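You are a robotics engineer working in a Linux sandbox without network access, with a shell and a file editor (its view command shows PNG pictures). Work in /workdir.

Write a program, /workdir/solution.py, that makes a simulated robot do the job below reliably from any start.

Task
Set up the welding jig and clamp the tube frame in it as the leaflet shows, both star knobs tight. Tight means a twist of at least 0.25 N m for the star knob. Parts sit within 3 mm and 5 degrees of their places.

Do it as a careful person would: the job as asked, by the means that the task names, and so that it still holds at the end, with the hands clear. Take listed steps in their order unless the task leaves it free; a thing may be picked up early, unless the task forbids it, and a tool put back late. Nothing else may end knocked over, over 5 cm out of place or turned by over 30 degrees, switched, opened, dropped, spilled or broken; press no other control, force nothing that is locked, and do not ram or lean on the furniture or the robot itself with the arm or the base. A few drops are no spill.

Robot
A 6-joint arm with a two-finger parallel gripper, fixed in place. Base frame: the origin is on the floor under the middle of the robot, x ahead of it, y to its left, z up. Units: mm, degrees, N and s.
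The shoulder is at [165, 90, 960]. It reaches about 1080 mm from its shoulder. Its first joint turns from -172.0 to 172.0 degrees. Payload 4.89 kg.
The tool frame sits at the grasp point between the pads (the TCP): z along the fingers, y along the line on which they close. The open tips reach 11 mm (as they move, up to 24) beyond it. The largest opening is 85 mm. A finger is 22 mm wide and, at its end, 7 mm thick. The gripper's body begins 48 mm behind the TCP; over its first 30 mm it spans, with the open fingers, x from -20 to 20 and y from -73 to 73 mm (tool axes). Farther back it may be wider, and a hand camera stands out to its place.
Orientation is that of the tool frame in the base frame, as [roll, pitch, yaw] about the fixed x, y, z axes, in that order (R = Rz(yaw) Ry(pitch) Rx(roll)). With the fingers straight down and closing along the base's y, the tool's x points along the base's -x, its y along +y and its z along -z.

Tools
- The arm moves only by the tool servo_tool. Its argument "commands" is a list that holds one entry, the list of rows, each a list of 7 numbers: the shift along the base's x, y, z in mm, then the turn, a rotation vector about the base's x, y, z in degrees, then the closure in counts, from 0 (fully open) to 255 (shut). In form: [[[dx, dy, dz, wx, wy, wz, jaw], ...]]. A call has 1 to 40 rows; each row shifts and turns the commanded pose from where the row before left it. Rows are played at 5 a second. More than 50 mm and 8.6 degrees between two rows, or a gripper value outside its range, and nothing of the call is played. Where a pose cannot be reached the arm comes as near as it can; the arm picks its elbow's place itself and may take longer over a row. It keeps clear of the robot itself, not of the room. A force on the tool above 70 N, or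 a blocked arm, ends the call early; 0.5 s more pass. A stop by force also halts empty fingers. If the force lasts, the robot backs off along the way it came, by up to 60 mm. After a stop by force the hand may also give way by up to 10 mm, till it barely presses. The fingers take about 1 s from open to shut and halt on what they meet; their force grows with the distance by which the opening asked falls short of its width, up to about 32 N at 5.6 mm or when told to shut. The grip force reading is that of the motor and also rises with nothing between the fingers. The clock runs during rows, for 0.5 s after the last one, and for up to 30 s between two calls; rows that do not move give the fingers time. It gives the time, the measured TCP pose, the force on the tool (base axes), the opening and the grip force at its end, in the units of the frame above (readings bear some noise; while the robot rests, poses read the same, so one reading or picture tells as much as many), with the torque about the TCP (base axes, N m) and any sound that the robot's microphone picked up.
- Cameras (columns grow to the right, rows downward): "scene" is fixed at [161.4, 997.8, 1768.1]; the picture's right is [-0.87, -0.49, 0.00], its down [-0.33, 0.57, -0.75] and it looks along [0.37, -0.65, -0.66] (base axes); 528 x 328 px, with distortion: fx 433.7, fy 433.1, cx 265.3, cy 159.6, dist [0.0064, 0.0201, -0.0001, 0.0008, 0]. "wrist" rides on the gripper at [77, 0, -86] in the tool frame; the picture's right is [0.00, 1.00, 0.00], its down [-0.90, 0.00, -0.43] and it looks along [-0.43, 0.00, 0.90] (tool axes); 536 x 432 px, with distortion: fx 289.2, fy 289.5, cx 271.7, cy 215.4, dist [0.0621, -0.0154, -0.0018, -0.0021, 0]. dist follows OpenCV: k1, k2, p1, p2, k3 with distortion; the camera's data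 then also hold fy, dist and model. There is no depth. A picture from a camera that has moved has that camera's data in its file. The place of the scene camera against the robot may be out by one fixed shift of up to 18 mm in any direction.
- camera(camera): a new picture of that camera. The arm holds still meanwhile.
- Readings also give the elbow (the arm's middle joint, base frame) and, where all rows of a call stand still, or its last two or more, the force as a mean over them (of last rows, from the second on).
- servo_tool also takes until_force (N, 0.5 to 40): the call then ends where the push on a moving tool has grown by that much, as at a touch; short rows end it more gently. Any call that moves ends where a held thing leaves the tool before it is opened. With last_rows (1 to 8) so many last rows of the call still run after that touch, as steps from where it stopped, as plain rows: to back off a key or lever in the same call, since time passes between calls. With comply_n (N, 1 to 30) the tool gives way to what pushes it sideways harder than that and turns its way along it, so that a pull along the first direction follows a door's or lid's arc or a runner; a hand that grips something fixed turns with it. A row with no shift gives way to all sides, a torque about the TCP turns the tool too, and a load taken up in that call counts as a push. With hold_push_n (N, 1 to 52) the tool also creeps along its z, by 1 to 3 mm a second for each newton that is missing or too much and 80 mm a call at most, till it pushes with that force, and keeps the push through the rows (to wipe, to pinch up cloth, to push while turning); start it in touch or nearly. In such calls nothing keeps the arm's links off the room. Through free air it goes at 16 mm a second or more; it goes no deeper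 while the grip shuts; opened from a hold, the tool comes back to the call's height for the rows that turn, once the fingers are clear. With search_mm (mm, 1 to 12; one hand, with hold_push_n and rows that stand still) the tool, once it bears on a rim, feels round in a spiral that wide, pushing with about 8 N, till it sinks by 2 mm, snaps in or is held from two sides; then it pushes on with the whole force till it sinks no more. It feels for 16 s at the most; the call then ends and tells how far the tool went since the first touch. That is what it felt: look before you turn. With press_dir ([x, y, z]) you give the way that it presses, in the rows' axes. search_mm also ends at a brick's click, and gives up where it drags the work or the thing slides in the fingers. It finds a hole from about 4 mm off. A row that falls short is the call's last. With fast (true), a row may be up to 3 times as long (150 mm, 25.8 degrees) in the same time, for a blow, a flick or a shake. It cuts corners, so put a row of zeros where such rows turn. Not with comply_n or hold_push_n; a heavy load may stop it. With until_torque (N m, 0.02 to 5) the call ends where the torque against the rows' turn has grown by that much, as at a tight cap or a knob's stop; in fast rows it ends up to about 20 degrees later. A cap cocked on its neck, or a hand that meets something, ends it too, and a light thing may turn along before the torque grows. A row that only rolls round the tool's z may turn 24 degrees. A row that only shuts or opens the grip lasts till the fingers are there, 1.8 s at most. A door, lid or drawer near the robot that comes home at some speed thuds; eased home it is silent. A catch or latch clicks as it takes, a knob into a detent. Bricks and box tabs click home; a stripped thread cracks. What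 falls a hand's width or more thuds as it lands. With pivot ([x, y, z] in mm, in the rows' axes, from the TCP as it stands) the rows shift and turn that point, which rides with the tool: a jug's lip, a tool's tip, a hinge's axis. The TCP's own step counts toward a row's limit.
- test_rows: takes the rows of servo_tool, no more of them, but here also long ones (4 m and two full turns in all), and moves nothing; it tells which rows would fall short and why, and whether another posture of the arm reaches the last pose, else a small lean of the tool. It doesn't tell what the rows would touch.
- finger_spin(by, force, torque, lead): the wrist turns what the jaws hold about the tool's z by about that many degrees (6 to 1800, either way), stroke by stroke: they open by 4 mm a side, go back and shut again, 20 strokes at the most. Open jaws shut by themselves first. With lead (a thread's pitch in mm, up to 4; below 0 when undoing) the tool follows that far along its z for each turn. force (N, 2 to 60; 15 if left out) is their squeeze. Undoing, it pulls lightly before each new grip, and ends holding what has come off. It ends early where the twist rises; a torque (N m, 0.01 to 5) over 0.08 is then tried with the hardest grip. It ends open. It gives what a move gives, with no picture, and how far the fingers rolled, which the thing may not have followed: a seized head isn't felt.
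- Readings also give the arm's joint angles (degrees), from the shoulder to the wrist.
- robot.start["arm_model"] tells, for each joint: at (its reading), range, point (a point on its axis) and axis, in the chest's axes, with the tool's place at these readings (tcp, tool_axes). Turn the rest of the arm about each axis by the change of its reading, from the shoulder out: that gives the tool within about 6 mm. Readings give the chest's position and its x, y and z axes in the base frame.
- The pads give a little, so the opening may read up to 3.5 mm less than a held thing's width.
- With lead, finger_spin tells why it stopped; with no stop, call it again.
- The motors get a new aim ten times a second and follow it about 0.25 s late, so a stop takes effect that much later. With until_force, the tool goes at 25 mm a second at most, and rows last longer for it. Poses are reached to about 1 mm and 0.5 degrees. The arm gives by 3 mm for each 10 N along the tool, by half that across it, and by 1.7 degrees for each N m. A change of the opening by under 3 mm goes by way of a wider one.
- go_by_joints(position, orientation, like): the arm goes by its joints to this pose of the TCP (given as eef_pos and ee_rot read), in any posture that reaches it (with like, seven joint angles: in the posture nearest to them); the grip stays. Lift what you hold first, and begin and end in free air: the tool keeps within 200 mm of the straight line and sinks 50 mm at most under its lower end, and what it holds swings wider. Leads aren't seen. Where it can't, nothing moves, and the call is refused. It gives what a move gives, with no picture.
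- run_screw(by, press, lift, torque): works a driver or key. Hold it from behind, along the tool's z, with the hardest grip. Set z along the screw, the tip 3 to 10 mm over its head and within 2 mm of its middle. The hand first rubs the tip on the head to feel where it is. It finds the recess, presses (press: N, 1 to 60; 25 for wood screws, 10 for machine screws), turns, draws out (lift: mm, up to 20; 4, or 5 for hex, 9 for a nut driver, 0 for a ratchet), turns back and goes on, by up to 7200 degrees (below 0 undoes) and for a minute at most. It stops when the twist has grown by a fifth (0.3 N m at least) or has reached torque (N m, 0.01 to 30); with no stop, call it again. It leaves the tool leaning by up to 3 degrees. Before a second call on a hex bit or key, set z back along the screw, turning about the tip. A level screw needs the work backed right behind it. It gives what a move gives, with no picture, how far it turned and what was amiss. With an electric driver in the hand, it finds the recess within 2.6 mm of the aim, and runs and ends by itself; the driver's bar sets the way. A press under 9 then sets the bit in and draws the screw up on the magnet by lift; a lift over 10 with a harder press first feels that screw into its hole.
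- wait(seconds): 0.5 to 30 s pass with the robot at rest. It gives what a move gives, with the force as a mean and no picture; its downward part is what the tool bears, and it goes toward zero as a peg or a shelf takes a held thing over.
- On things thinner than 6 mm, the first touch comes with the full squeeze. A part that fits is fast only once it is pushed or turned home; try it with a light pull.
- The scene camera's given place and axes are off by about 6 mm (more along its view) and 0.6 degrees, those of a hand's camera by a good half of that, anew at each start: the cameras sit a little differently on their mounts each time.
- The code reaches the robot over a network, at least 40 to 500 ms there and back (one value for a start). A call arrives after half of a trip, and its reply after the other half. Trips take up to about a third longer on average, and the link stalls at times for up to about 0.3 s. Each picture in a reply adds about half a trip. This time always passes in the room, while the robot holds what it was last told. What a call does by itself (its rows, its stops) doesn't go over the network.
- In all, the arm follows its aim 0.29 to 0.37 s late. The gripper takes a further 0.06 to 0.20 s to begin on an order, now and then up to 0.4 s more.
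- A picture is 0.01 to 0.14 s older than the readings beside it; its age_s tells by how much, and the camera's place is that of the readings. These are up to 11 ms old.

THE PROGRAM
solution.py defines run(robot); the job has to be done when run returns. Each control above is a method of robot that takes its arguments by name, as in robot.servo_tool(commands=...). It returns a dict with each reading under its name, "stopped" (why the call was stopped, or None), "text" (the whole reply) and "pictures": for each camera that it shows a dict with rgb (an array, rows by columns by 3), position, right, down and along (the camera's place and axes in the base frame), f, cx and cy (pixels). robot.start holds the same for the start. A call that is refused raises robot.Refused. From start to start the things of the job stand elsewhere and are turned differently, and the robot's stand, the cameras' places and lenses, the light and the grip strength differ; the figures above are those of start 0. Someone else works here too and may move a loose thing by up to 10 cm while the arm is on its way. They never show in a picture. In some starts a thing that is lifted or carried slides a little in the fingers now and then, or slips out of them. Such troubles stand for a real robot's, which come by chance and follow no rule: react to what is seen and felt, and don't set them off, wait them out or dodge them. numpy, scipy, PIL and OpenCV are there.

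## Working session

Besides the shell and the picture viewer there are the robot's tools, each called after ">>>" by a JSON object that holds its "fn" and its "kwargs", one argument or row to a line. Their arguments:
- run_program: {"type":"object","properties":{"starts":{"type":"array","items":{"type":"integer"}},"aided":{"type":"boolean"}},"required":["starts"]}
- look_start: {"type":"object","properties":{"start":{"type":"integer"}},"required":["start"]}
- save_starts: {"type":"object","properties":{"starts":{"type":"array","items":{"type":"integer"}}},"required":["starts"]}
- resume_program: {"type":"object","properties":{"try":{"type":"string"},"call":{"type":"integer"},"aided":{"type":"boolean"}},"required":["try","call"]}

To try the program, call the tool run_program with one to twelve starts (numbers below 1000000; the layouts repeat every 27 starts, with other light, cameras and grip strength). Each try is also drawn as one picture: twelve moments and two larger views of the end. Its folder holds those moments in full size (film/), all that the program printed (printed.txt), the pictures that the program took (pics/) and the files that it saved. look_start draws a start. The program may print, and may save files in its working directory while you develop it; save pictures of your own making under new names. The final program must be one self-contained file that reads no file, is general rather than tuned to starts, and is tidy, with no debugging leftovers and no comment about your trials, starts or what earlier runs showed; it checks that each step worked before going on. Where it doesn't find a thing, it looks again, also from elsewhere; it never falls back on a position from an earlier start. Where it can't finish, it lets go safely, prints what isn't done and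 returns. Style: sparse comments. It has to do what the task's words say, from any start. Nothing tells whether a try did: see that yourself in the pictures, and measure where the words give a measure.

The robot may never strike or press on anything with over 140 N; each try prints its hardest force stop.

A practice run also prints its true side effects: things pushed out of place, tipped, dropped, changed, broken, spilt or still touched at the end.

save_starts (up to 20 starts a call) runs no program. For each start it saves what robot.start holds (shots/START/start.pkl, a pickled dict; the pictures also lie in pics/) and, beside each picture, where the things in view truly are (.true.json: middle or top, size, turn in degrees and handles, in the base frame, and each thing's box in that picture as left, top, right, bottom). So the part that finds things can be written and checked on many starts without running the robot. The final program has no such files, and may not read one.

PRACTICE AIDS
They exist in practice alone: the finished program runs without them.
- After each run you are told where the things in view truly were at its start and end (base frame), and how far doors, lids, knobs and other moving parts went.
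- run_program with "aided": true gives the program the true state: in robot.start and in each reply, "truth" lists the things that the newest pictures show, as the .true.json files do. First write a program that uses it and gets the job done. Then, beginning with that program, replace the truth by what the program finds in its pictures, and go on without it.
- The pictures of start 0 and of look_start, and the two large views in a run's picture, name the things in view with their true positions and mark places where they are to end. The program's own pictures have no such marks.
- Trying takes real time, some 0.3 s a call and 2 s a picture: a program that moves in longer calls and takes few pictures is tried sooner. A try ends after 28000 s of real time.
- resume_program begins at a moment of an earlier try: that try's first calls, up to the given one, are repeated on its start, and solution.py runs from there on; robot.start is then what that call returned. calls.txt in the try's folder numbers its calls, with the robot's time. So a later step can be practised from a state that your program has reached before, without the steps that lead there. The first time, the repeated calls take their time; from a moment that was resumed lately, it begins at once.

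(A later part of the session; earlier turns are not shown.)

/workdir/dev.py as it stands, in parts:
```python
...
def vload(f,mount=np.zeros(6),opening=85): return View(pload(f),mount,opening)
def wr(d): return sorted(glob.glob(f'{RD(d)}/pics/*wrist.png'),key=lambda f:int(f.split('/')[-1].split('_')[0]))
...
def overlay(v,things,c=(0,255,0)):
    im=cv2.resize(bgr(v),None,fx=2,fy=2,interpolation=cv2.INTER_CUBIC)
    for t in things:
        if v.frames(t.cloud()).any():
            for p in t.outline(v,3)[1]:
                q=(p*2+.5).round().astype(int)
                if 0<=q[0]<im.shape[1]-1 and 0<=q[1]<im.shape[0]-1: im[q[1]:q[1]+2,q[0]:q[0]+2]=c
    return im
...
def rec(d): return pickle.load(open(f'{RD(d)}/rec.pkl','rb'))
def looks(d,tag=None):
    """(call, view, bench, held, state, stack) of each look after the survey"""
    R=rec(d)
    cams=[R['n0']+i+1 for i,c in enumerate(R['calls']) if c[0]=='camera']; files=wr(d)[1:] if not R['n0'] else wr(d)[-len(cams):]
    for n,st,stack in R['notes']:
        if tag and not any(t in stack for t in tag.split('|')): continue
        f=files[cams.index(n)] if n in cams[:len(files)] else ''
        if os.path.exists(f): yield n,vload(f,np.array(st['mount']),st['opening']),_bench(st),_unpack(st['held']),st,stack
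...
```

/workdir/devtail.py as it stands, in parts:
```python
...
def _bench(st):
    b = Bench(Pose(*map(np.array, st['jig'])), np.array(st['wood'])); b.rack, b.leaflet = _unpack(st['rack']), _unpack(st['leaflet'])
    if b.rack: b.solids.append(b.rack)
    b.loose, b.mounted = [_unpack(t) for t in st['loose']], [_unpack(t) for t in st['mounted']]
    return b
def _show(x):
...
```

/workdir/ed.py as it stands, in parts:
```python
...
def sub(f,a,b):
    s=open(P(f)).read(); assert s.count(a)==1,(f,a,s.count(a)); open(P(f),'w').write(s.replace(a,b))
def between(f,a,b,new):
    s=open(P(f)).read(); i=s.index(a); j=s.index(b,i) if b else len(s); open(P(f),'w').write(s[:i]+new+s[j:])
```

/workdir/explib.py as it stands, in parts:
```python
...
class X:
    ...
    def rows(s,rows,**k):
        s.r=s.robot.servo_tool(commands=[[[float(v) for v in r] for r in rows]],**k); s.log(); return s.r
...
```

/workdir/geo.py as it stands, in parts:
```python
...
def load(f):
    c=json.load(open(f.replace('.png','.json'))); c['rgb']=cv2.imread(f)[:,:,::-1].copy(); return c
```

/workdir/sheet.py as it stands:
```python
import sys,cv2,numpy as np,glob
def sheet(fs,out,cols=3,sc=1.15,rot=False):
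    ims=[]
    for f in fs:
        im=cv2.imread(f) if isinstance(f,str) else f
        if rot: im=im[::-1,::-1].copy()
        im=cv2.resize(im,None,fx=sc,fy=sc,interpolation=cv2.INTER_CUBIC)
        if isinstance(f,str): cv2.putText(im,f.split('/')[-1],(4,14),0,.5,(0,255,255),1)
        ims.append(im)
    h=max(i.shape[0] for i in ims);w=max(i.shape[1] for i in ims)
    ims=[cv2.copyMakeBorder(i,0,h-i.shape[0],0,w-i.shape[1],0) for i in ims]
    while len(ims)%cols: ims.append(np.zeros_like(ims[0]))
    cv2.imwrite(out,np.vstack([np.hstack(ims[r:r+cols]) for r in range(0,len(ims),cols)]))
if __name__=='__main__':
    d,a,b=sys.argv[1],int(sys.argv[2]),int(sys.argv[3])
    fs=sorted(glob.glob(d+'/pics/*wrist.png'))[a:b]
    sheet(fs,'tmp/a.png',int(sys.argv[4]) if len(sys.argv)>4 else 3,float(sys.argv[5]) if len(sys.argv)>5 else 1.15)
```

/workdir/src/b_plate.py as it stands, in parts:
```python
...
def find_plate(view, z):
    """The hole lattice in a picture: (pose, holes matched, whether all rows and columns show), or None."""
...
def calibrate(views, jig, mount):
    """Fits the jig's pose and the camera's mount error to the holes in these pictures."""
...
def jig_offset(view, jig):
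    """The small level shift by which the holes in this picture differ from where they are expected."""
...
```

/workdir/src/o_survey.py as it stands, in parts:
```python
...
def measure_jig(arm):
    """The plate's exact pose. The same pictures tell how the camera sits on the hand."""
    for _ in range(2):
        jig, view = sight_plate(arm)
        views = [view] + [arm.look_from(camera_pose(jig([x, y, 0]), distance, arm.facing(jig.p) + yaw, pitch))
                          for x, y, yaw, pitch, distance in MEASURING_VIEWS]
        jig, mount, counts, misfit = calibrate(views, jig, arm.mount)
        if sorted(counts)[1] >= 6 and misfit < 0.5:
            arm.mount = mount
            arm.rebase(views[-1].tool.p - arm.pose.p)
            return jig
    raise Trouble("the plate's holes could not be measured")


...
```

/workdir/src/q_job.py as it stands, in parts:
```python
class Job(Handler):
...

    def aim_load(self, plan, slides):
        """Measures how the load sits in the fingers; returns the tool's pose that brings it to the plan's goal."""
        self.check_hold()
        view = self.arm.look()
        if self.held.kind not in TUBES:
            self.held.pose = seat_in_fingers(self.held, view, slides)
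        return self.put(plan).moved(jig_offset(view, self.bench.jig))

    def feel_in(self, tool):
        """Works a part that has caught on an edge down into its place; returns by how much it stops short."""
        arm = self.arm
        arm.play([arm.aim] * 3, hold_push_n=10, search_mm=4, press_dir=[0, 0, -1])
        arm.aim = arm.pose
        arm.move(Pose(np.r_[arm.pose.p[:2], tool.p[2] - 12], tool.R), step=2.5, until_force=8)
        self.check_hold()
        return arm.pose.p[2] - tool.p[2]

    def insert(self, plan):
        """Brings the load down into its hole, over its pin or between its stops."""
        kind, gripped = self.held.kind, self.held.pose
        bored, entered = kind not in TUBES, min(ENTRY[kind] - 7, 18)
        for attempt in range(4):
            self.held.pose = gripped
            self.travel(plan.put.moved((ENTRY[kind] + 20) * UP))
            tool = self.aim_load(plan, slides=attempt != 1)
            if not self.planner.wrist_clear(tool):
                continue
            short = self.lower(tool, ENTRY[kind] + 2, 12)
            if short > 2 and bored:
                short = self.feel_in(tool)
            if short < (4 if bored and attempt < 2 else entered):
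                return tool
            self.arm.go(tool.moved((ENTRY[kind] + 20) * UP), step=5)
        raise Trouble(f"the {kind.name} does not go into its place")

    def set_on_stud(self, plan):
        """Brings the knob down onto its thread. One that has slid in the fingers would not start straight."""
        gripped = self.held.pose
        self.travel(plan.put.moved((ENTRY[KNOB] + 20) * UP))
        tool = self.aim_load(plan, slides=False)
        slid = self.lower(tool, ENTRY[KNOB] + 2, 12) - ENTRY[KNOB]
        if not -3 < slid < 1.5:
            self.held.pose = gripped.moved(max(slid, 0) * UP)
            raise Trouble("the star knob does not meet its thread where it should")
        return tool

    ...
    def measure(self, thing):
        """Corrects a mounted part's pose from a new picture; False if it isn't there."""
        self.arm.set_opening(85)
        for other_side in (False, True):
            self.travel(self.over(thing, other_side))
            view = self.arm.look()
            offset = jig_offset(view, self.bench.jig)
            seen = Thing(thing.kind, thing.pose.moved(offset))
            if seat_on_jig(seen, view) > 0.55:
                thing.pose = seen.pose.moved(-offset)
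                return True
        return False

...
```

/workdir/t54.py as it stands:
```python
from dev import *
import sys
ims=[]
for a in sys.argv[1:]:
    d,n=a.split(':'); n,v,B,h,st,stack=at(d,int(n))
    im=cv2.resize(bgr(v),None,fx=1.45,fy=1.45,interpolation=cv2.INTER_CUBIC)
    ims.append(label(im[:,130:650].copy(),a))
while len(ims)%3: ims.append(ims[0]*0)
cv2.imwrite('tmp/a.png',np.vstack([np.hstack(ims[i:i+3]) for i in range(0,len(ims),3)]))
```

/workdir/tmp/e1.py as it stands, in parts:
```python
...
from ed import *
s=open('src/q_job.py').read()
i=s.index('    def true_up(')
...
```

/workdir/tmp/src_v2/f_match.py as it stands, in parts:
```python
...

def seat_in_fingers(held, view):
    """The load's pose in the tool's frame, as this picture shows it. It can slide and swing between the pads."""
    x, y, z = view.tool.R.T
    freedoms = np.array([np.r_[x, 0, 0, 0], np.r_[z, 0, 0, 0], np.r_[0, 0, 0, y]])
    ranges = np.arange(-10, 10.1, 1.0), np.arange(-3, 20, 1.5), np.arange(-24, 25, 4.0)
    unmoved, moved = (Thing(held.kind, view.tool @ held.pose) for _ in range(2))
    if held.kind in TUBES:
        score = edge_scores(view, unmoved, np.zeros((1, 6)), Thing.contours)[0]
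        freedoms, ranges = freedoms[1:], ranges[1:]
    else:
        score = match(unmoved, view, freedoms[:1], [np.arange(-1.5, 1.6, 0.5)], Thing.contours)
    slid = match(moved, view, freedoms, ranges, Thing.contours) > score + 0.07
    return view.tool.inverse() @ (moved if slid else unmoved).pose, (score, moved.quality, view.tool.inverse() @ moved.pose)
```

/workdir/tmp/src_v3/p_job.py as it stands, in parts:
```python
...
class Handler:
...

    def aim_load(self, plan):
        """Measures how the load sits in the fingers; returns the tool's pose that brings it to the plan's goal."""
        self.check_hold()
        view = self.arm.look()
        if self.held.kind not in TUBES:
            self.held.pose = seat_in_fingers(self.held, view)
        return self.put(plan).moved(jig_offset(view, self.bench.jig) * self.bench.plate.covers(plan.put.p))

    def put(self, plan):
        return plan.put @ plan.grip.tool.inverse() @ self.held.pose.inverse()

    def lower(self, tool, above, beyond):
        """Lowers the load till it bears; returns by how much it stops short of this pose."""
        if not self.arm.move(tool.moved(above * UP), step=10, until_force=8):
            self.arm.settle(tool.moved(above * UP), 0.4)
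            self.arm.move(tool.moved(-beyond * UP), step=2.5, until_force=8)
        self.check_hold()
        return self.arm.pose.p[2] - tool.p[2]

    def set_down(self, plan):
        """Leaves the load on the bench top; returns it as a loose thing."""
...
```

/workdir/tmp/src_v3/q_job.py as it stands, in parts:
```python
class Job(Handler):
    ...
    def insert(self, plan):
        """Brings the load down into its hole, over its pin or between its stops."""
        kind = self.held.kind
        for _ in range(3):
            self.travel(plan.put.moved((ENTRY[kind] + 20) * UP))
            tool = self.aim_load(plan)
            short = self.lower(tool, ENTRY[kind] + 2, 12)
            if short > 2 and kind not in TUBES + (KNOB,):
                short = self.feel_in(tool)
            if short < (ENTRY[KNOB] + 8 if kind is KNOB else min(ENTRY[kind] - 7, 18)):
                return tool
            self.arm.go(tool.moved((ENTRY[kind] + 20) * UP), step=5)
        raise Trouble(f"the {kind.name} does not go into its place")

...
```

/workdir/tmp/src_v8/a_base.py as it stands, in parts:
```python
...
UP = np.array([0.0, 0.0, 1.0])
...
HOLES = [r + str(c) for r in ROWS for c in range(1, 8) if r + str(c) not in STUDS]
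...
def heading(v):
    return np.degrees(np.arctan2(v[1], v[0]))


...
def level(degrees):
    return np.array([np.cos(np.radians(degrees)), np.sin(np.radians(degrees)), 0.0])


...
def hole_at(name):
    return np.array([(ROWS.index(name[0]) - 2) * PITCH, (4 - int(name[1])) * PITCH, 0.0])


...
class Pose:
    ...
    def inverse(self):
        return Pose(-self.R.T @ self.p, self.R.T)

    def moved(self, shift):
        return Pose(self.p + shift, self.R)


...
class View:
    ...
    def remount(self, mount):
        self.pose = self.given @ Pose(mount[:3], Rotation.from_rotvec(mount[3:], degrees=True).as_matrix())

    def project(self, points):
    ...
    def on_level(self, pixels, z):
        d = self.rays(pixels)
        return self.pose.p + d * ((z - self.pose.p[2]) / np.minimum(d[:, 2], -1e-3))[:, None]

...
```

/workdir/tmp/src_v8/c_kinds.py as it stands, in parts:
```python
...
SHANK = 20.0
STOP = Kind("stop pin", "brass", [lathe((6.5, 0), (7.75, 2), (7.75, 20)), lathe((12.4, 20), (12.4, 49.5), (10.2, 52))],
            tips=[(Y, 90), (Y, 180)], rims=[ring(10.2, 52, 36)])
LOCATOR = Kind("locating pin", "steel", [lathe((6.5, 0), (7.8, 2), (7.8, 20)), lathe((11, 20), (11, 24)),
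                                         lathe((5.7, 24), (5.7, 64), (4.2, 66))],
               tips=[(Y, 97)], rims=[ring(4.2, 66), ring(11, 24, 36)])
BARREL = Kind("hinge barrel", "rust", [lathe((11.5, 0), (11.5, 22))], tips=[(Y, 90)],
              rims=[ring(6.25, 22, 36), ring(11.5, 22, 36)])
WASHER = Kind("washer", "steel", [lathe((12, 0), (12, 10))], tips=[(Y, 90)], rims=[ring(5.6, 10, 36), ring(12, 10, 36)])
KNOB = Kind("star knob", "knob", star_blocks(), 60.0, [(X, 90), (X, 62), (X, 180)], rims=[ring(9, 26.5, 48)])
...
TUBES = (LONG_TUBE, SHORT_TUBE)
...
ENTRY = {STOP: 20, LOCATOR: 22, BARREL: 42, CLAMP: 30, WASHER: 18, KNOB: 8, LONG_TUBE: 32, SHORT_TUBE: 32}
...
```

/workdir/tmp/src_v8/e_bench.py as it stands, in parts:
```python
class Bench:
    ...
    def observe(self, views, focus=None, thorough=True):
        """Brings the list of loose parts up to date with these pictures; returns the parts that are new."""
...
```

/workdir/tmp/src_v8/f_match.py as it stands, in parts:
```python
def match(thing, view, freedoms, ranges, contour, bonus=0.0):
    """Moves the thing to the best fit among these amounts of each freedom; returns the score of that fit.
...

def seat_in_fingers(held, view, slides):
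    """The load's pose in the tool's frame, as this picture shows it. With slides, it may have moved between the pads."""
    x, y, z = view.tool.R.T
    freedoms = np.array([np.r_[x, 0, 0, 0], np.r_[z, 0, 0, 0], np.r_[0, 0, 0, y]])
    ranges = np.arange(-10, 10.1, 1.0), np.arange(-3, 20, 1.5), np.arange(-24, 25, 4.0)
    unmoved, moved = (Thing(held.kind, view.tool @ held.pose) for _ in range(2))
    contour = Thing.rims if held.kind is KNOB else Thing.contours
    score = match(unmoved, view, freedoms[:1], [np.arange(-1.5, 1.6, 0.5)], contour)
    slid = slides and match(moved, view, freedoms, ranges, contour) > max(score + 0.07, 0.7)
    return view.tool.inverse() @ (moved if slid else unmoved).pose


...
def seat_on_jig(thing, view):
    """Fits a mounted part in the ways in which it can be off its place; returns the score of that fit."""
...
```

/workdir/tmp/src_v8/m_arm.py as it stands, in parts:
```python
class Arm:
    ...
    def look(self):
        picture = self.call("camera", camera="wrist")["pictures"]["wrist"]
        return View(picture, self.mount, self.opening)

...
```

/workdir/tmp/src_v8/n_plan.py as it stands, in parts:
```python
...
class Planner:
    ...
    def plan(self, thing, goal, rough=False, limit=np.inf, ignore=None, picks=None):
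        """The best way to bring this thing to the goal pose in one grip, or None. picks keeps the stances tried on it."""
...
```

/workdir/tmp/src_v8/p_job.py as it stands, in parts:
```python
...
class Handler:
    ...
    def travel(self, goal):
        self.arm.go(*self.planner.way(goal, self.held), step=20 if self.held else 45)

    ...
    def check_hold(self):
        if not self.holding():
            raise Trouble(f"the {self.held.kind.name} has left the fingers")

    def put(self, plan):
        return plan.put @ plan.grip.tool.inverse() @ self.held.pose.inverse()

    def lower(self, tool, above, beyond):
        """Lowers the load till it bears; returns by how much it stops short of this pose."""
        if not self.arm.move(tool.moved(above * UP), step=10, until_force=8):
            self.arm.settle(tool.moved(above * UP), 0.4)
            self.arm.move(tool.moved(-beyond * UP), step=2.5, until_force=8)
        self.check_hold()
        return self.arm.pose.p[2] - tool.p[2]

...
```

View /workdir/tmp/a.png

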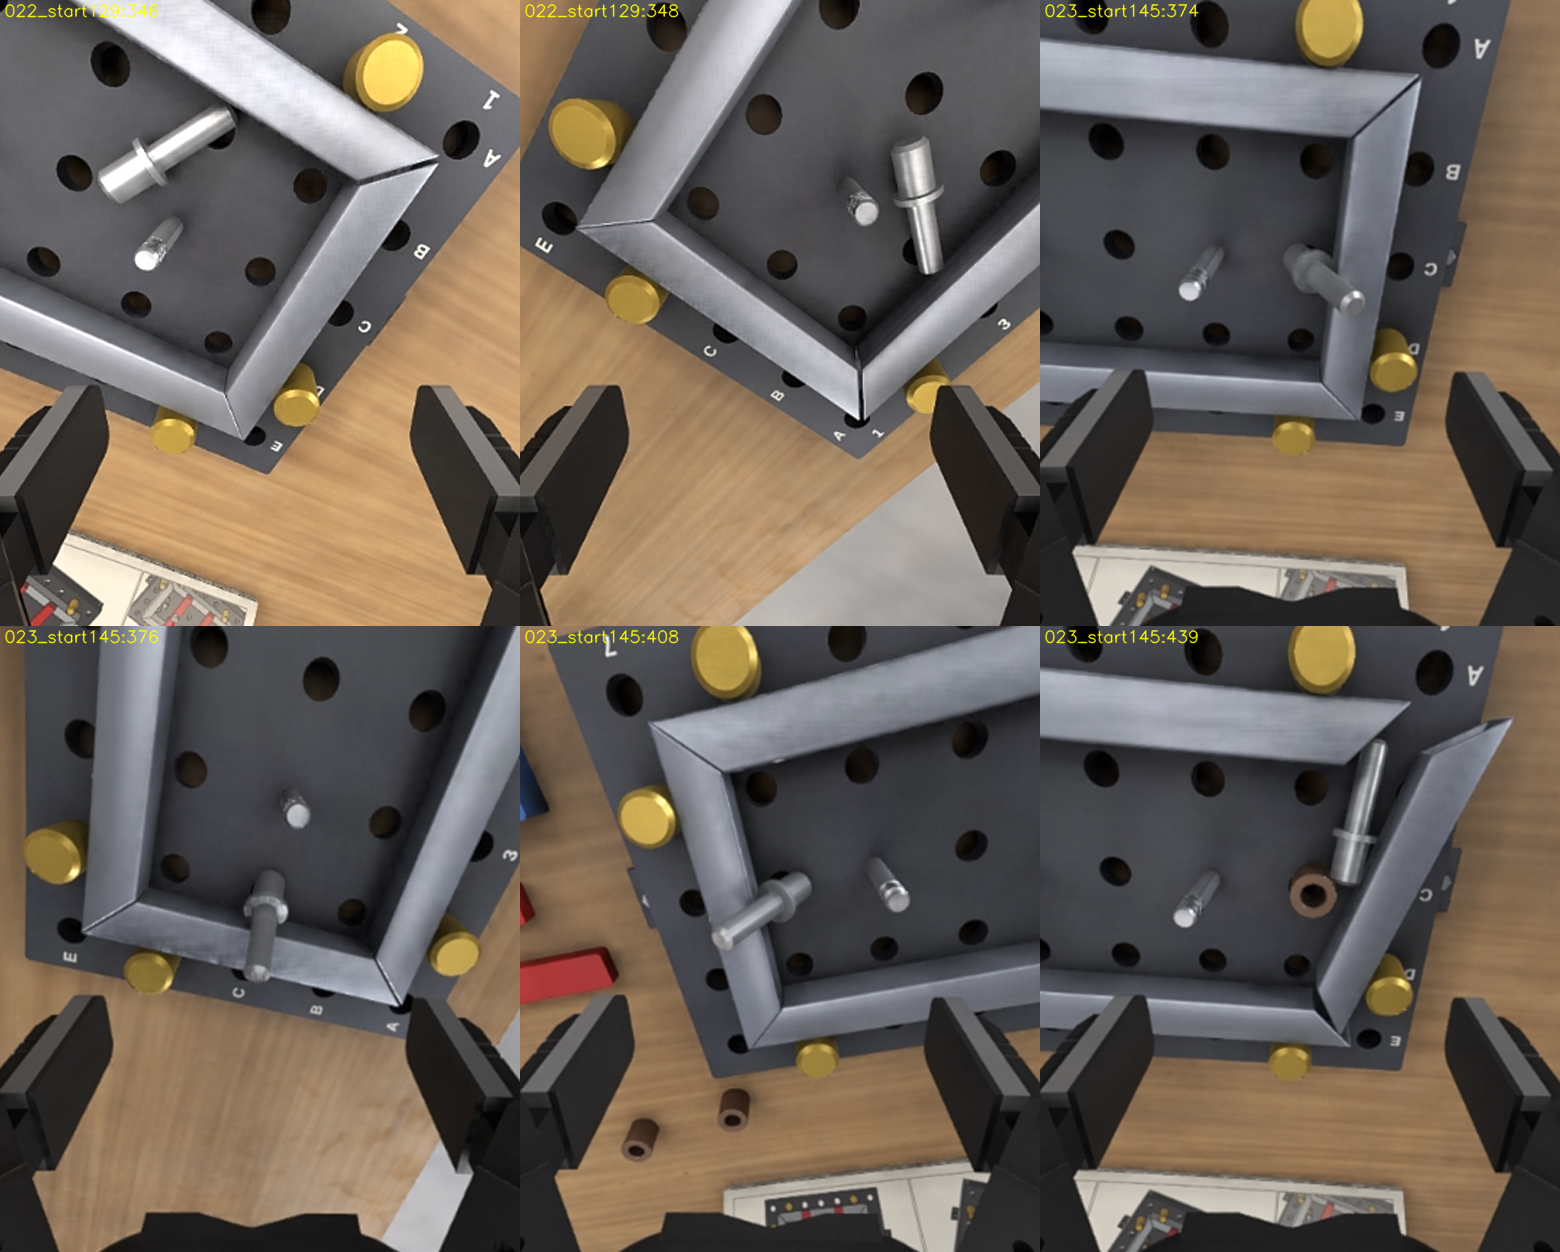

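```bash
cd /workdir && cat ed.py && python - <<'E'
from ed import *
between('q_job.py','    def aim_load(','    def feel_in(','''    def aim_load(self, plan):
        """Measures how the load sits in the fingers; returns the tool's pose that brings it to the plan's goal."""
        self.travel(plan.put.moved((ENTRY[self.held.kind] + 20) * UP))
        self.check_hold()
        view = self.arm.look()
        if self.held.kind not in TUBES:
            self.held.pose = seat_in_fingers(self.held, view)
        return self.put(plan).moved(jig_offset(view, self.bench.jig))

    def tap_in(self, tool):
        """Lowers the load. A locating pin that lands beside its hole is lifted and tried nearby, as dragging would tilt it."""
        kind, yaw = self.held.kind, heading(tool.R[:, 0])
        nearby = [tool.moved(1.7 * level(yaw + angle)) for angle in (0, 180, 60, 240, 120, 300)]
        for pose in [tool] + nearby + [tool]:
            short = self.lower(pose, ENTRY[kind] + 2, 12)
            if kind is not LOCATOR or short < SHANK - 1:
                break
        return short

''')
sub('q_job.py','''            self.travel(plan.put.moved((ENTRY[kind] + 20) * UP))
            tool = self.aim_load(plan, slides=attempt != 1)
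''','''            tool = self.aim_load(plan)
''')
sub('q_job.py','''            short = self.lower(tool, ENTRY[kind] + 2, 12)
            if short > 2 and bored''','''            short = self.tap_in(tool)
            if short > 2 and bored''')
sub('q_job.py','''        self.travel(plan.put.moved((ENTRY[KNOB] + 20) * UP))
        tool = self.aim_load(plan, slides=False)
''','''        tool = self.aim_load(plan)
''')
sub('q_job.py','seat_on_jig(seen, view) > 0.55','seat_on_jig(seen, view) > LEAST_SCORE.get(thing.kind, 0.55)')
sub('f_match.py','''def seat_in_fingers(held, view, slides):
    """The load's pose in the tool's frame, as this picture shows it. With slides, it may have moved between the pads."""''','''def seat_in_fingers(held, view):
    """The load's pose in the tool's frame, as this picture shows it; it may have moved between the pads."""''')
sub('f_match.py','slid = slides and match(','slid = held.kind is not KNOB and match(')
s=open('src/f_match.py').read()
open('src/f_match.py','w').write('''

# How well a mounted part must match its picture, where the holes and studs round it could pass for it.
LEAST_SCORE = {STOP: 0.6, LOCATOR: 0.69, BARREL: 0.67, WASHER: 0.65}

'''+s.lstrip('\n').join(['\n','']))
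E
head -12 src/f_match.py; sed -n 10,62p src/q_job.py
```

```text
def P(f): return '/workdir/'+(f if f.startswith(('dev','build','summ')) else 'src/'+f)
def sub(f,a,b):
    s=open(P(f)).read(); assert s.count(a)==1,(f,a,s.count(a)); open(P(f),'w').write(s.replace(a,b))
def between(f,a,b,new):
    s=open(P(f)).read(); i=s.index(a); j=s.index(b,i) if b else len(s); open(P(f),'w').write(s[:i]+new+s[j:])


# How well a mounted part must match its picture, where the holes and studs round it could pass for it.
LEAST_SCORE = {STOP: 0.6, LOCATOR: 0.69, BARREL: 0.67, WASHER: 0.65}


def match(thing, view, freedoms, ranges, contour, bonus=0.0):
    """Moves the thing to the best fit among these amounts of each freedom; returns the score of that fit.

    It stays near where it is unless another pose scores better by the bonus. A tube's top is lighter than what
    borders it, which tells its end from its neighbour's across the mitre.
    """

    def open_places(self):
        return [(kind, place) for kind, places in PLACES.items() for place in places
                if not any(place is taken for taken in self.goals.values())]

    def aim_load(self, plan):
        """Measures how the load sits in the fingers; returns the tool's pose that brings it to the plan's goal."""
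        self.travel(plan.put.moved((ENTRY[self.held.kind] + 20) * UP))
        self.check_hold()
        view = self.arm.look()
        if self.held.kind not in TUBES:
            self.held.pose = seat_in_fingers(self.held, view)
        return self.put(plan).moved(jig_offset(view, self.bench.jig))

    def tap_in(self, tool):
        """Lowers the load. A locating pin that lands beside its hole is lifted and tried nearby, as dragging would tilt it."""
        kind, yaw = self.held.kind, heading(tool.R[:, 0])
        nearby = [tool.moved(1.7 * level(yaw + angle)) for angle in (0, 180, 60, 240, 120, 300)]
        for pose in [tool] + nearby + [tool]:
            short = self.lower(pose, ENTRY[kind] + 2, 12)
            if kind is not LOCATOR or short < SHANK - 1:
                break
        return short

    def feel_in(self, tool):
        """Works a part that has caught on an edge down into its place; returns by how much it stops short."""
        arm = self.arm
        arm.play([arm.aim] * 3, hold_push_n=10, search_mm=4, press_dir=[0, 0, -1])
        arm.aim = arm.pose
        arm.move(Pose(np.r_[arm.pose.p[:2], tool.p[2] - 12], tool.R), step=2.5, until_force=8)
        self.check_hold()
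        return arm.pose.p[2] - tool.p[2]

    def insert(self, plan):
        """Brings the load down into its hole, over its pin or between its stops."""
        kind, gripped = self.held.kind, self.held.pose
        bored, entered = kind not in TUBES, min(ENTRY[kind] - 7, 18)
        for attempt in range(4):
            self.held.pose = gripped
            tool = self.aim_load(plan)
            if not self.planner.wrist_clear(tool):
                continue
            short = self.tap_in(tool)
            if short > 2 and bored:
                short = self.feel_in(tool)
            if short < (4 if bored and attempt < 2 else entered):
                return tool
            self.arm.go(tool.moved((ENTRY[kind] + 20) * UP), step=5)
        raise Trouble(f"the {kind.name} does not go into its place")

    def set_on_stud(self, plan):
        """Brings the knob down onto its thread. One that has slid in the fingers would not start straight."""
        gripped = self.held.pose
```

```bash
cd /workdir && cat src/e_bench.py && cat > t68.py <<'E'
from dev import *
d='023_start145'
L={n:(v,B) for n,v,B,h,st,stack in looks(d) if n in (374,376,408)}
v1,B=L[374]; v2,_=L[376]
B.mounted=[t for t in B.mounted if t.kind is not LOCATOR]
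t=time.time(); new=B.observe([v1,v2]); print(_show(new),time.time()-t)
cv2.imwrite('tmp/a.png',np.hstack([overlay(v,new)[:600,200:1000] for v in (v1,v2)]))
E
timeout 500 python t68.py
```

```text
class Bench:
    """What is known of the work place: the fixed things, the loose parts and the parts already mounted."""

    def __init__(self, jig, wood):
        self.jig, self.wood = jig, wood
        self.table = jig.p[2] - PLATE_HEIGHT
        self.top, self.plate = Thing(BENCH_TOP, jig), Thing(PLATE, jig)
        self.studs = [Thing(STUD, jig @ Pose(hole_at(name))) for name in STUDS]
        self.solids = [self.plate]
        self.rack = self.leaflet = None
        self.loose, self.mounted, self.unknown = [], [], []

    def markings(self, view):
        """Masks of the pixels that look at the plate's holes and at its labels."""
        back = self.jig.inverse()
        eye, rays = back(view.pose.p), view.sight @ back.R.T
        x, y = (eye[i] - eye[2] * rays[..., i] / np.minimum(rays[..., 2], -1e-3) for i in (0, 1))
        off_row, off_column = np.abs(wrap(x, PITCH)), np.abs(wrap(y, PITCH))
        labels = (x < 14 - PLATE_HALF[0]) & (off_column < 7) | (y > PLATE_HALF[1] - 14) & (off_row < 7)
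        return np.hypot(off_row, off_column) < HOLE_RADIUS + 3, labels

    def evidence(self, view):
        """For each colour, a map from -1 (surely not such a part) to 1, with 0 where the picture can't tell."""
        maps = colour_evidence(view, self.wood)
        colour = cv2.GaussianBlur(view.rgb, (0, 0), 0.8) + 4.0
        shade, warmth = np.log(colour.mean(2)), np.log(colour[..., 0] / colour[..., 2])
        plate = view.cover([self.plate])
        on_plate = cv2.dilate(plate, np.ones((3, 3))) > 0
        if on_plate.any():
            holes, labels = self.markings(view)
            parts = view.draw([block for thing in self.mounted if thing.kind.long for block in thing.blocks()])
            bare = (plate * view.clear > parts) & ~holes & (maps["steel"] > 0)
            warmer = warmth - np.median(warmth[bare] if bare.any() else warmth)
            brighter = (stand_out(shade, bare) - 0.25) / 0.15
            steel = np.maximum.reduce([brighter * ~labels, (warmer - 0.035) / 0.02 * ~holes, -0.5 * ~holes])
            inner, outer = cv2.erode(plate | parts, np.ones((7, 7))) * (~holes | parts), cv2.dilate(plate | parts, np.ones((5, 5)))
            knob = np.maximum(np.minimum((warmer - 0.05) / 0.03, maps["knob"]), -0.5) * inner
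            maps["rust"][on_plate] = -np.maximum.reduce([maps[name] for name in ("steel", "red", "brass", "blue")])[on_plate]
            maps["steel"][on_plate] = np.minimum(maps["steel"], steel)[on_plate]
            maps["knob"][outer > 0] = np.maximum(maps["red"], knob)[outer > 0]
            maps["brass"] += cv2.erode(plate, np.ones((5, 5)))
        rack = view.cover([self.rack]) if self.rack else np.zeros(0)
        if rack.any():
            edged = cv2.dilate(rack, np.ones((5, 5))) > 0
            maps["rust"][edged] = -1
            maps["steel"][edged] = np.minimum(maps["steel"], np.maximum((shade - np.median(shade[edged]) - 0.33) / 0.15, -0.5))[edged]
            maps["brass"] += 2 * cv2.erode(rack, np.ones((5, 5)))
        unclear = (view.cover([self.top]) == 0) | (view.sight[..., 2] > -0.5)
        for name in ("steel", "knob", "blue", "rust"):
            maps[name][unclear] = 0
        unknown = view.draw([stud.blocks()[0] for stud in self.studs if view.frames(stud.cloud()).any()])
        unknown = cv2.dilate(unknown | view.cover([self.leaflet]), np.ones((7, 7))) | (1 - view.clear)
        return {name: np.clip(values, -1, 1) * (1 - unknown) for name, values in maps.items()}

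    def floors(self, view, pixel, supports=()):
        """Heights on which a thing seen at this pixel may rest, the bench top first."""
        tops = [thing.top for thing in self.solids + list(supports) if thing.covers(view.on_level([pixel], thing.top + 10)[0], 15)]
        return [self.table] + [top for i, top in enumerate(tops) if all(abs(top - other) > 2 for other in tops[:i])]

    def bears(self, thing, floor):
        """Whether something can hold this thing up at that level."""
        if all(floor != level for level in [self.table] + [solid.top for solid in self.solids]):
            return True
        for solid in self.solids:
            if solid.covers(thing.centre, 0 if floor > self.table else -26):
                return floor == solid.top
        return floor == self.table and self.top.covers(thing.centre)

    def observe(self, views, focus=None, thorough=True):
        """Brings the list of loose parts up to date with these pictures; returns the parts that are new."""
        finder = Finder(self, views, self.mounted)
        distance = lambda thing: min(np.linalg.norm(thing.centre - view.pose.p) for view in views)
        for thing in sorted(self.loose, key=distance):
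            if distance(thing) > 360 and thing is not focus or finder.confirm(thing, 0.6 if thing is focus else 0.4):
                finder.explain(thing)
            else:
                self.loose.remove(thing)
        found = finder.find(KINDS, [kind for kind in KINDS for _ in range(self.lacks(kind) * thorough)])
        for thing in sorted(found, key=lambda thing: -thing.quality):
            if self.lacks(thing.kind) or thing.quality > 0.85 and distance(thing) < 360:
                self.loose.append(thing)
        return [thing for thing in found if thing in self.loose]

    def lacks(self, kind):
        """How many parts of this kind are not accounted for."""
        return max(len(PLACES[kind]) - sum(thing.kind is kind for thing in self.loose + self.mounted), 0)

    def on_jig(self, thing):
        return thing.bottom > self.table + 8 and self.plate.covers(thing.centre, 30)

    def things(self):
        return self.solids + self.studs + [self.leaflet] + self.mounted + self.loose + self.unknown

    def find_leaflet(self, view):
        """Places the leaflet by its lower edge and sides, where bright paper meets the bench top."""
        steel = np.clip(colour_evidence(view, self.wood)["steel"], -1, 1)
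        shade = view.rgb.mean(2)
        paper = np.where(shade > 0.9 * np.median(shade[(steel < 0) & (view.clear > 0)]), steel, np.minimum(steel, 0))
        paper = cv2.GaussianBlur(paper * view.clear, (0, 0), 1.0)
        slope = turn(Y, 31) @ UP
        foot = np.outer(np.linspace(-205, 205, 24), Y)
        inner = np.vstack([foot + 6 * slope] + [np.outer(np.linspace(10, 70, 6), slope) + s * 209 * Y for s in (-1, 1)])
        outer = np.vstack([foot - 6 * X] + [np.outer(np.linspace(10, 70, 6), slope) + s * 223 * Y for s in (-1, 1)])
        best, places = None, box(np.arange(140, 400, 4.0), np.arange(-240, 240, 6.0), (-PLATE_HEIGHT,))
        for yaw in np.arange(-35, 35.1, 1.5):
            score = sum(sign * view.sample(paper, view.project(self.jig(places[:, None] + points @ turn(UP, yaw).T))).mean(1)
                        for sign, points in ((0.5, inner), (-0.5, outer)))
            if best is None or score.max() > best.quality:
                best = Thing(LEAFLET, self.jig @ Pose(places[np.argmax(score)], turn(UP, yaw)), score.max())
        return bestTraceback (most recent call last):
  File "/workdir/t68.py", line 6, in <module>
    t=time.time(); new=B.observe([v1,v2]); print(_show(new),time.time()-t)
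                                                 ^^^^^
NameError: name '_show' is not defined. Did you mean: 'show'?
```

```bash
cd /workdir && sed -i 's/_show(new)/[(t.kind.name,t.centre.round(1),t.pose.R[:,2].round(2),t.askew,round(t.quality,2)) for t in new]/' t68.py && timeout 500 python t68.py; awk '$1>=430 && $1<=720' runs/023_start145/log.txt | grep -E "^[0-9]+ (> (mount|forget|shift|take_off|drag|recount|reclaim|search|nudge)|! advance|< observe \[.+\]|< seat_on)" | cut -c1-170
```

```text
[('locating pin', array([749.5,  55.6, 802.8]), array([0.  , 0.4 , 0.92]), True, np.float64(0.75))] 3.074998378753662
439 < seat_on_jig 0.62
439 > mount hinge barrel [0.0, -100.0, 4.0]
464 < seat_on_jig 0.57
466 < seat_on_jig 0.95
468 < seat_on_jig 0.95
468 > nudge long tube@[675.6, -47.6, 785.0]
482 < seat_on_jig 0.95
485 < seat_on_jig 0.57
485 > nudge short tube@[748.1, 80.7, 785.0]
493 < seat_on_jig 0.60
493 > nudge short tube@[741.4, 81.2, 785.0]
500 < seat_on_jig 0.61
500 > nudge short tube@[741.5, 81.6, 785.0]
508 < seat_on_jig 0.60
508 ! advance the short tube does not sit in its place
508 > search stop pin
508 > search long tube
508 > search short tube
508 > search locating pin
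508 > search hinge barrel
508 > take_off hinge barrel@[750.3, 49.3, 787.3]
511 > forget hinge barrel@[750.3, 49.3, 787.3]~
528 < observe [hinge barrel@[704.2, 230.4, 751.5]q1.00]
528 > take_off hinge barrel@[750.5, -150.7, 786.5]
534 > forget hinge barrel@[750.5, -150.7, 786.5]
534 ! advance the fingers missed the hinge barrel
534 > recount
536 < seat_on_jig 0.61
539 < seat_on_jig 0.42
541 < seat_on_jig 0.39
541 > forget short tube@[751.1, -175.6, 785.0]
543 < seat_on_jig 0.95
545 < seat_on_jig 0.95
545 > reclaim short tube [-0.0, -125.0, 0.0]
547 < seat_on_jig 0.41
549 < seat_on_jig 0.39
549 > reclaim hinge barrel [0.0, -100.0, 4.0]
551 < seat_on_jig 0.63
556 > search hinge barrel
559 < observe [short tube@[757.5, -193.8, 785.0]q0.75, hinge barrel@[753.8, -122.0, 784.0]ax[-1.0, -0.01, 0.0]q0.61]
565 < observe [hinge barrel@[753.9, -122.6, 784.0]ax[0.02, -1.0, 0.0]q0.81]
565 > search short tube
565 > shift short tube@[758.1, -193.8, 785.0]q0.75 [760.1, 369.3, 740.5]
582 < observe [short tube@[757.6, -194.1, 783.9]~q0.88]
582 ! advance the fingers missed the short tube
582 > search short tube
582 > shift hinge barrel@[753.9, -122.5, 784.0]ax[0.03, -1.0, 0.0]q0.81 [700.1, 329.2, 740.5]
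608 < observe [hinge barrel@[704.1, 330.1, 751.5]q1.00]
608 > shift short tube@[757.6, -194.1, 783.9]~q0.88 [800.1, 289.3, 740.5]
636 < observe [short tube@[802.1, 287.1, 753.0]q0.99]
636 > take_off locating pin@[750.3, 49.3, 781.6]
647 > forget locating pin@[750.3, 49.3, 781.6]
647 ! advance the fingers missed the locating pin
647 > recount
649 < seat_on_jig 0.60
651 < seat_on_jig 0.95
654 < seat_on_jig 0.95
654 > reclaim locating pin [0.0, 100.0, -20.0]
656 < seat_on_jig 0.28
658 < seat_on_jig 0.57
665 > search hinge barrel
665 > search short tube
665 > search locating pin
667 < observe [locating pin@[781.1, -168.7, 782.4]ax[0.71, -0.7, -0.12]q0.77]
673 < observe [locating pin@[780.5, -168.4, 782.4]ax[0.71, -0.7, -0.12]q0.75]
673 > shift locating pin@[780.5, -168.4, 782.4]ax[0.71, -0.7, -0.12]q0.75 [627.5, 169.2, 754.4]
694 < observe [locating pin@[662.4, 168.6, 750.4]ax[0.99, 0.02, -0.12]q0.98]
694 > take_off locating pin@[750.5, -150.7, 782.8]
700 > forget locating pin@[750.5, -150.7, 782.8]
700 ! advance the fingers missed the locating pin
700 > recount
703 < seat_on_jig 0.61
705 < seat_on_jig 0.95
707 < seat_on_jig 0.95
707 > reclaim locating pin [0.0, -100.0, -20.0]
709 < seat_on_jig 0.21
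711 < seat_on_jig 0.23
711 > search locating pin
713 < observe [locating pin@[758.0, 109.0, 782.4]ax[0.99, 0.09, -0.12]q0.53]
```

View /workdir/tmp/a.png

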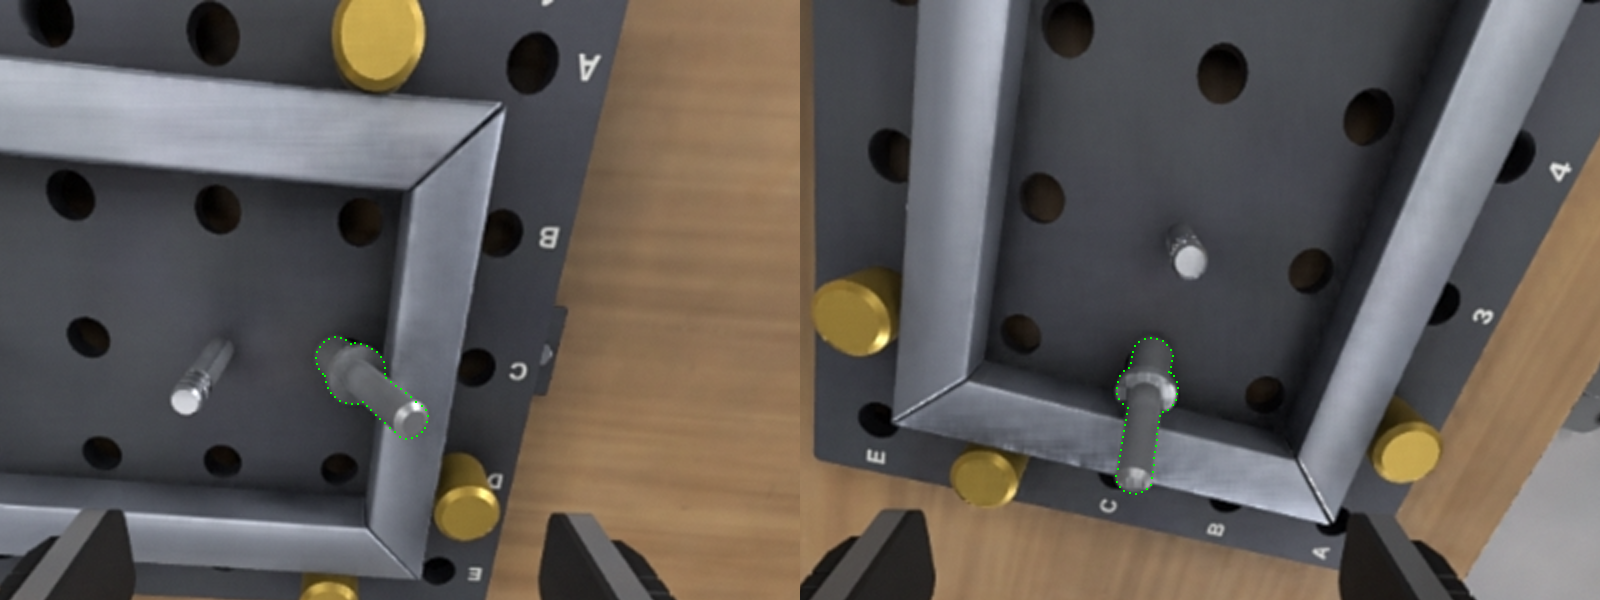

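```bash
cd /workdir && cat > t69.py <<'E'
from dev import *
import sys
M=[]
for d in sorted(glob.glob('runs/0[12][0-9]_start*')):
    try: st=rec(d[5:])['states']
    except: continue
    if st and int(d[5:8])>=18: M.append(st[min(st)]['mount'])
M=np.array(M); print(len(M),M.std(0).round(2),np.abs(M).max(0).round(1))
rng=np.random.default_rng(1)
for d in sys.argv[1:]:
    fs=wr(d)[1:]
    st=rec(d)['states']; n=17 if not st else sum(c[0]=='camera' for c in rec(d)['calls'][:min(st)])
    i=1 if not st else n-18
    V=[vload(x) for x in fs[i:i+7]]
    f=find_plate(V[0],772.); jig,mount,counts,mis=calibrate(V,f[0],np.zeros(6))
    for k in range(4):
        e=np.r_[rng.choice([-8,8],2),rng.choice([-16,16]),rng.choice([-.6,.6],3)]; m=mount+e
        for v in V: v.remount(m)
        f=find_plate(V[0],772.)
        E=[np.round(np.median(np.linalg.norm((v.on_level((v.remount(mount),v.project(jig([hole_at(h) for h in HOLES])),v.remount(m))[1],f[0].p[2])-f[0]([hole_at(h) for h in HOLES])),axis=1))) for v in V]
        j2,m2,c2,mi2=calibrate(V,f[0],m)
        print(d,e[:3],'err',np.array(E).tolist(),round(float(np.linalg.norm(j2.p-jig.p)),1),c2,round(mi2,2))
E
timeout 550 python t69.py 023_start136 023_start139 022_start125 022_start131
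```

```text
59 [1.92 2.27 4.01 0.23 0.2  0.21] [ 4.6  7.3 12.1  0.7  0.5  0.6]
023_start136 [-8.  8. 16.] err [1.0, 31.0, 26.0, 7.0, 24.0, 27.0, 10.0] 0.0 [33, 19, 15, 19, 18, 15, 25] 0.39
023_start136 [  8.   8. -16.] err [1.0, 24.0, 6.0, 5.0, 20.0, 18.0, 9.0] 0.0 [33, 19, 15, 19, 18, 15, 25] 0.39
023_start136 [ -8.   8. -16.] err [1.0, 12.0, 16.0, 7.0, 14.0, 10.0, 19.0] 0.0 [33, 19, 15, 19, 18, 15, 25] 0.39
023_start136 [-8. -8. 16.] err [1.0, 16.0, 2.0, 3.0, 13.0, 13.0, 10.0] 0.0 [33, 19, 15, 19, 18, 15, 25] 0.39
023_start139 [  8.  -8. -16.] err [1.0, 31.0, 23.0, 3.0, 26.0, 33.0, 21.0] 34.5 [33, 0, 0, 23, 0, 11, 2] 0.53
023_start139 [-8. -8. 16.] err [1.0, 22.0, 6.0, 3.0, 24.0, 24.0, 16.0] 0.0 [33, 14, 16, 23, 17, 17, 31] 0.16
023_start139 [ 8. -8. 16.] err [1.0, 10.0, 16.0, 3.0, 9.0, 9.0, 14.0] 0.0 [33, 14, 16, 23, 17, 17, 31] 0.16
023_start139 [ -8.  -8. -16.] err [1.0, 29.0, 28.0, 1.0, 17.0, 29.0, 17.0] 0.0 [33, 14, 16, 23, 17, 17, 31] 0.16
022_start125 [  8.   8. -16.] err [1.0, 12.0, 12.0, 4.0, 18.0, 8.0, 17.0] 0.0 [33, 18, 13, 23, 16, 16, 30] 0.18
022_start125 [ 8. -8. 16.] err [1.0, 11.0, 15.0, 3.0, 8.0, 8.0, 14.0] 0.0 [33, 18, 13, 23, 16, 16, 30] 0.18
022_start125 [ -8.   8. -16.] err [1.0, 23.0, 25.0, 4.0, 6.0, 23.0, 20.0] 0.0 [33, 17, 13, 23, 16, 16, 30] 0.17
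022_start125 [ -8.   8. -16.] err [1.0, 8.0, 18.0, 4.0, 10.0, 10.0, 20.0] 0.0 [33, 18, 13, 23, 16, 16, 30] 0.18
022_start131 [-8. -8. 16.] err [1.0, 14.0, 2.0, 2.0, 19.0, 17.0, 12.0] 0.0 [33, 19, 14, 22, 16, 16, 30] 0.28
022_start131 [ -8.  -8. -16.] err [1.0, 33.0, 27.0, 2.0, 21.0, 30.0, 20.0] 38.6 [33, 0, 0, 21, 0, 12, 0] 0.39
022_start131 [-8.  8. 16.] err [0.0, 37.0, 26.0, 6.0, 25.0, 36.0, 17.0] 0.0 [33, 19, 14, 22, 16, 16, 30] 0.27
022_start131 [ 8.  8. 16.] err [1.0, 29.0, 31.0, 6.0, 11.0, 27.0, 20.0] 0.0 [33, 19, 14, 22, 16, 16, 30] 0.27
```

```bash
cd /workdir && python - <<'E'
from ed import *
sub('o_survey.py','misfit < 0.5:','misfit < 0.9:')
E
awk '$1>=120 && $1<=135' runs/023_start144/log.txt | cut -c1-330; cat > t70.py <<'E'
from dev import *
d='023_start144'; R=rec(d)
st=R['states'][min(R['states'])]; B=_bench(st)
c=R['calls'][127]; rows=np.array(c[1]['commands'][0]); p=np.array(R['calls'][126][2]['eef_pos'])
P=p+np.cumsum(rows[:,:3],0)
print(B.jig.inverse()(P).round(0).tolist()); print(c[2]['text'][-400:]); print(R['calls'][129][2]['text'][-300:])
print(B.jig.inverse()(B.rack.centre))
E
python t70.py; ls runs/023_start144; python summ.py 023 144
```

```text
120 cam
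120 < jig_offset [-0.34, -0.04, 0.0]
120 < seat_on_jig 0.77
120 < measure True
120 > errors stop pin@[699.5, -250.1, 777.4]
120 < errors [0.00, 0.00]
120 > advance
120 > mount stop pin [-100.0, 100.0, -20.0]
120 > choose stop pin [649.1, -0.2, 752.5]
120 < choose stop pin@[576.7, -471.8, 766.5]q0.63
120 > take stop pin@[576.7, -471.8, 766.5]q0.63 [649.1, -0.2, 752.5]
120 > inspect stop pin@[576.7, -471.8, 766.5]q0.63 [576.7, -471.8, 865.5]
121 servo n8 d[-122.4, -221.5, -27.4] j1  -> t237 [579.1, -473.8, 867.7] [179.8, -0.1, 180.0] F[0.4, 0.5, 0.0] M[-0.05, 0.0, -0.02] o85.1 
122 wait n0 d[0.0, 0.0, 0.0] j0 seconds=1.0 -> t239 [579.2, -473.8, 867.7] [179.8, -0.1, 180.0] F[0.2, 0.1, -0.6] M[0.02, 0.02, 0.02] o85.1 
123 cam
123 < observe []
123 > grip stop pin@[576.1, -471.9, 766.5]q0.63 plan(c0.7 t0,0 w25 o39,33)
124 servo n3 d[-1.7, 0.8, -1.0] j138  -> t241 [576.5, -471.8, 867.0] [179.8, -0.1, 180.0] F[0.5, 0.2, 0.4] M[-0.01, 0.0, 0.0] o39.4 
125 servo n16 d[-0.0, -0.1, -75.7] j138 until_force=6 -> t245 [576.1, -470.4, 792.2] [-179.8, 0.0, -180.0] F[0.3, -0.2, 0.1] M[0.0, 0.01, -0.01] o39.4 
126 servo n2 d[0.3, -1.6, -1.6] j138  -> t248 [576.2, -472.6, 791.2] [-179.8, 0.0, -180.0] F[-0.2, -0.1, -0.3] M[0.02, -0.02, 0.02] o39.4 
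127 servo n2 d[0.0, 0.0, 0.0] j253  -> t249 [576.2, -472.6, 791.2] [-179.7, 0.0, -180.0] F[-0.4, -0.2, -0.7] M[-0.04, -0.01, 0.01] o24.8 
127 < grip True
127 < take plan(c0.7 t0,0 w25 o39,33)
127 > insert plan(c0.7 t0,0 w25 o39,33)
128 servo n40 d[73.2, 472.4, 51.4] j253  -> t252 [664.3, -472.3, 895.9] [-179.7, 0.1, -180.0] F[0.2, -0.1, 0.3] M[-0.04, 0.03, 0.0] o0.0 stopped in row 13: the held thing left the tool; the commanded pose is now the measured one
128 ! insert the arm stopped on its way: stopped in row 13: the held thing left the tool; the commanded pose is now the measured one
128 ! mount the arm stopped on its way: stopped in row 13: the held thing left the tool; the commanded pose is now the measured one
128 ! advance the arm stopped on its way: stopped in row 13: the held thing left the tool; the commanded pose is now the measured one
128 > recover
128 > empty_hand
129 servo n2 d[0.0, 0.0, 0.0] j164  -> t254 [663.1, -473.7, 895.7] [-179.8, 0.1, -180.0] F[0.2, 0.7, 1.2] M[-0.04, 0.02, -0.01] o30.1 
130 wait n0 d[0.0, 0.0, 0.0] j0 seconds=2.0 -> t257 [663.1, -473.7, 895.7] [-179.8, 0.1, -180.0] F[0.1, -0.1, 0.4] M[-0.01, 0.03, 0.0] o30.1 
130 > search stop pin
131 servo n5 d[14.2, -4.9, 105.6] j1  -> t260 [679.7, -475.4, 998.6] [179.9, -7.9, 160.8] F[-1.0, -0.1, 0.0] M[0.04, 0.0, 0.0] o85.3 
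132 wait n0 d[0.0, 0.0, 0.0] j0 seconds=1.0 -> t261 [679.7, -475.4, 998.6] [179.8, -7.9, 160.9] F[-0.2, 0.2, -0.1] M[0.0, -0.02, -0.02] o85.3 
133 cam
133 < observe []
134 servo n5 d[106.9, 9.4, -57.6] j1  -> t266 [787.4, -469.2, 942.0] [-179.7, 4.4, 163.8] F[-0.5, -0.5, 0.8] M[-0.01, -0.02, 0.0] o85.3 
135 cam
calls.txt
film
film.png
log.txt
pics
printed.txt
rec.pkl
solution.py
023_start144 found 20 55sto-2 96sto-2 128!row 13: held thin 341!no stop pin is to be seen 526!no stop pin is to be seen END [] 
Traceback (most recent call last):
  File "/workdir/t70.py", line 3, in <module>
    st=R['states'][min(R['states'])]; B=_bench(st)
                                        ^^^^^^
NameError: name '_bench' is not defined. Did you mean: 'Bench'?
```

```bash
cd /workdir && sed -i 's/^from dev import \*/from dev import *\nfrom dev import _bench/' t70.py && python t70.py; python t54.py 023_start144:123 023_start144:133 023_start144:135; cat runs/023_start144/printed.txt
```

```text
[[-174.0, -372.0, 36.0], [-174.0, -372.0, 54.0], [-174.0, -372.0, 71.0], [-174.0, -372.0, 89.0], [-174.0, -372.0, 106.0], [-174.0, -372.0, 124.0], [-154.0, -372.0, 124.0], [-135.0, -372.0, 124.0], [-116.0, -372.0, 124.0], [-97.0, -372.0, 124.0], [-78.0, -372.0, 124.0], [-59.0, -372.0, 124.0], [-40.0, -372.0, 124.0], [-42.0, -353.0, 124.0], [-45.0, -333.0, 124.0], [-47.0, -313.0, 124.0], [-50.0, -294.0, 124.0], [-52.0, -274.0, 124.0], [-55.0, -254.0, 124.0], [-57.0, -235.0, 124.0], [-60.0, -215.0, 124.0], [-62.0, -195.0, 124.0], [-65.0, -176.0, 124.0], [-67.0, -156.0, 124.0], [-70.0, -136.0, 124.0], [-72.0, -116.0, 124.0], [-75.0, -97.0, 124.0], [-77.0, -77.0, 124.0], [-80.0, -57.0, 124.0], [-82.0, -38.0, 124.0], [-85.0, -18.0, 124.0], [-87.0, 2.0, 124.0], [-90.0, 21.0, 124.0], [-92.0, 41.0, 124.0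], [-95.0, 61.0, 124.0], [-97.0, 80.0, 124.0], [-100.0, 100.0, 124.0], [-100.0, 100.0, 106.0], [-100.0, 100.0, 88.0], [-100.0, 100.0, 70.0]]
grip_force: 18.0
joint angles: [-48.1, 42.4, 0.0, 68.0, 110.7, 90.1, -48.1]
elbow: [255.3, -209.9, 1276.0]
joints allow a turn about the tool's z of: [220.0, -120.0]
chest position: [0.5, 0.0, 959.9]
chest axes: [[1.0, 0.0003, -0.0004], [-0.0003, 1.0, -0.0001], [0.0004, 0.0001, 1.0]]
heard: thud, thud, thud
stopped in row 13: the held thing left the tool; the commanded pose is now the measured one
force: [0.1, -0.1, 0.4]
mean force: [0.01, 0.18, 0.16]
moment: [-0.01, 0.03, 0.0]
opening: 30.1
grip_force: 0.0
joint angles: [-48.2, 42.4, 0.0, 67.9, 110.6, 90.1, -48.2]
elbow: [256.4, -210.5, 1272.4]
chest position: [0.0, -0.1, 959.9]
chest axes: [[1.0, 0.0, 0.0], [0.0, 1.0, 0.0], [0.0, 0.0, 1.0]]
[-104.87245917 -319.2214071   -21.        ]
Not done: no stop pin is to be seen; still to be mounted: stop pin, long tube, long tube, short tube, short tube, locating pin, locating pin, hinge barrel, hinge barrel, bridge clamp, bridge clamp, washer, washer, star knob, star knob
calls 527 cpu 185
```

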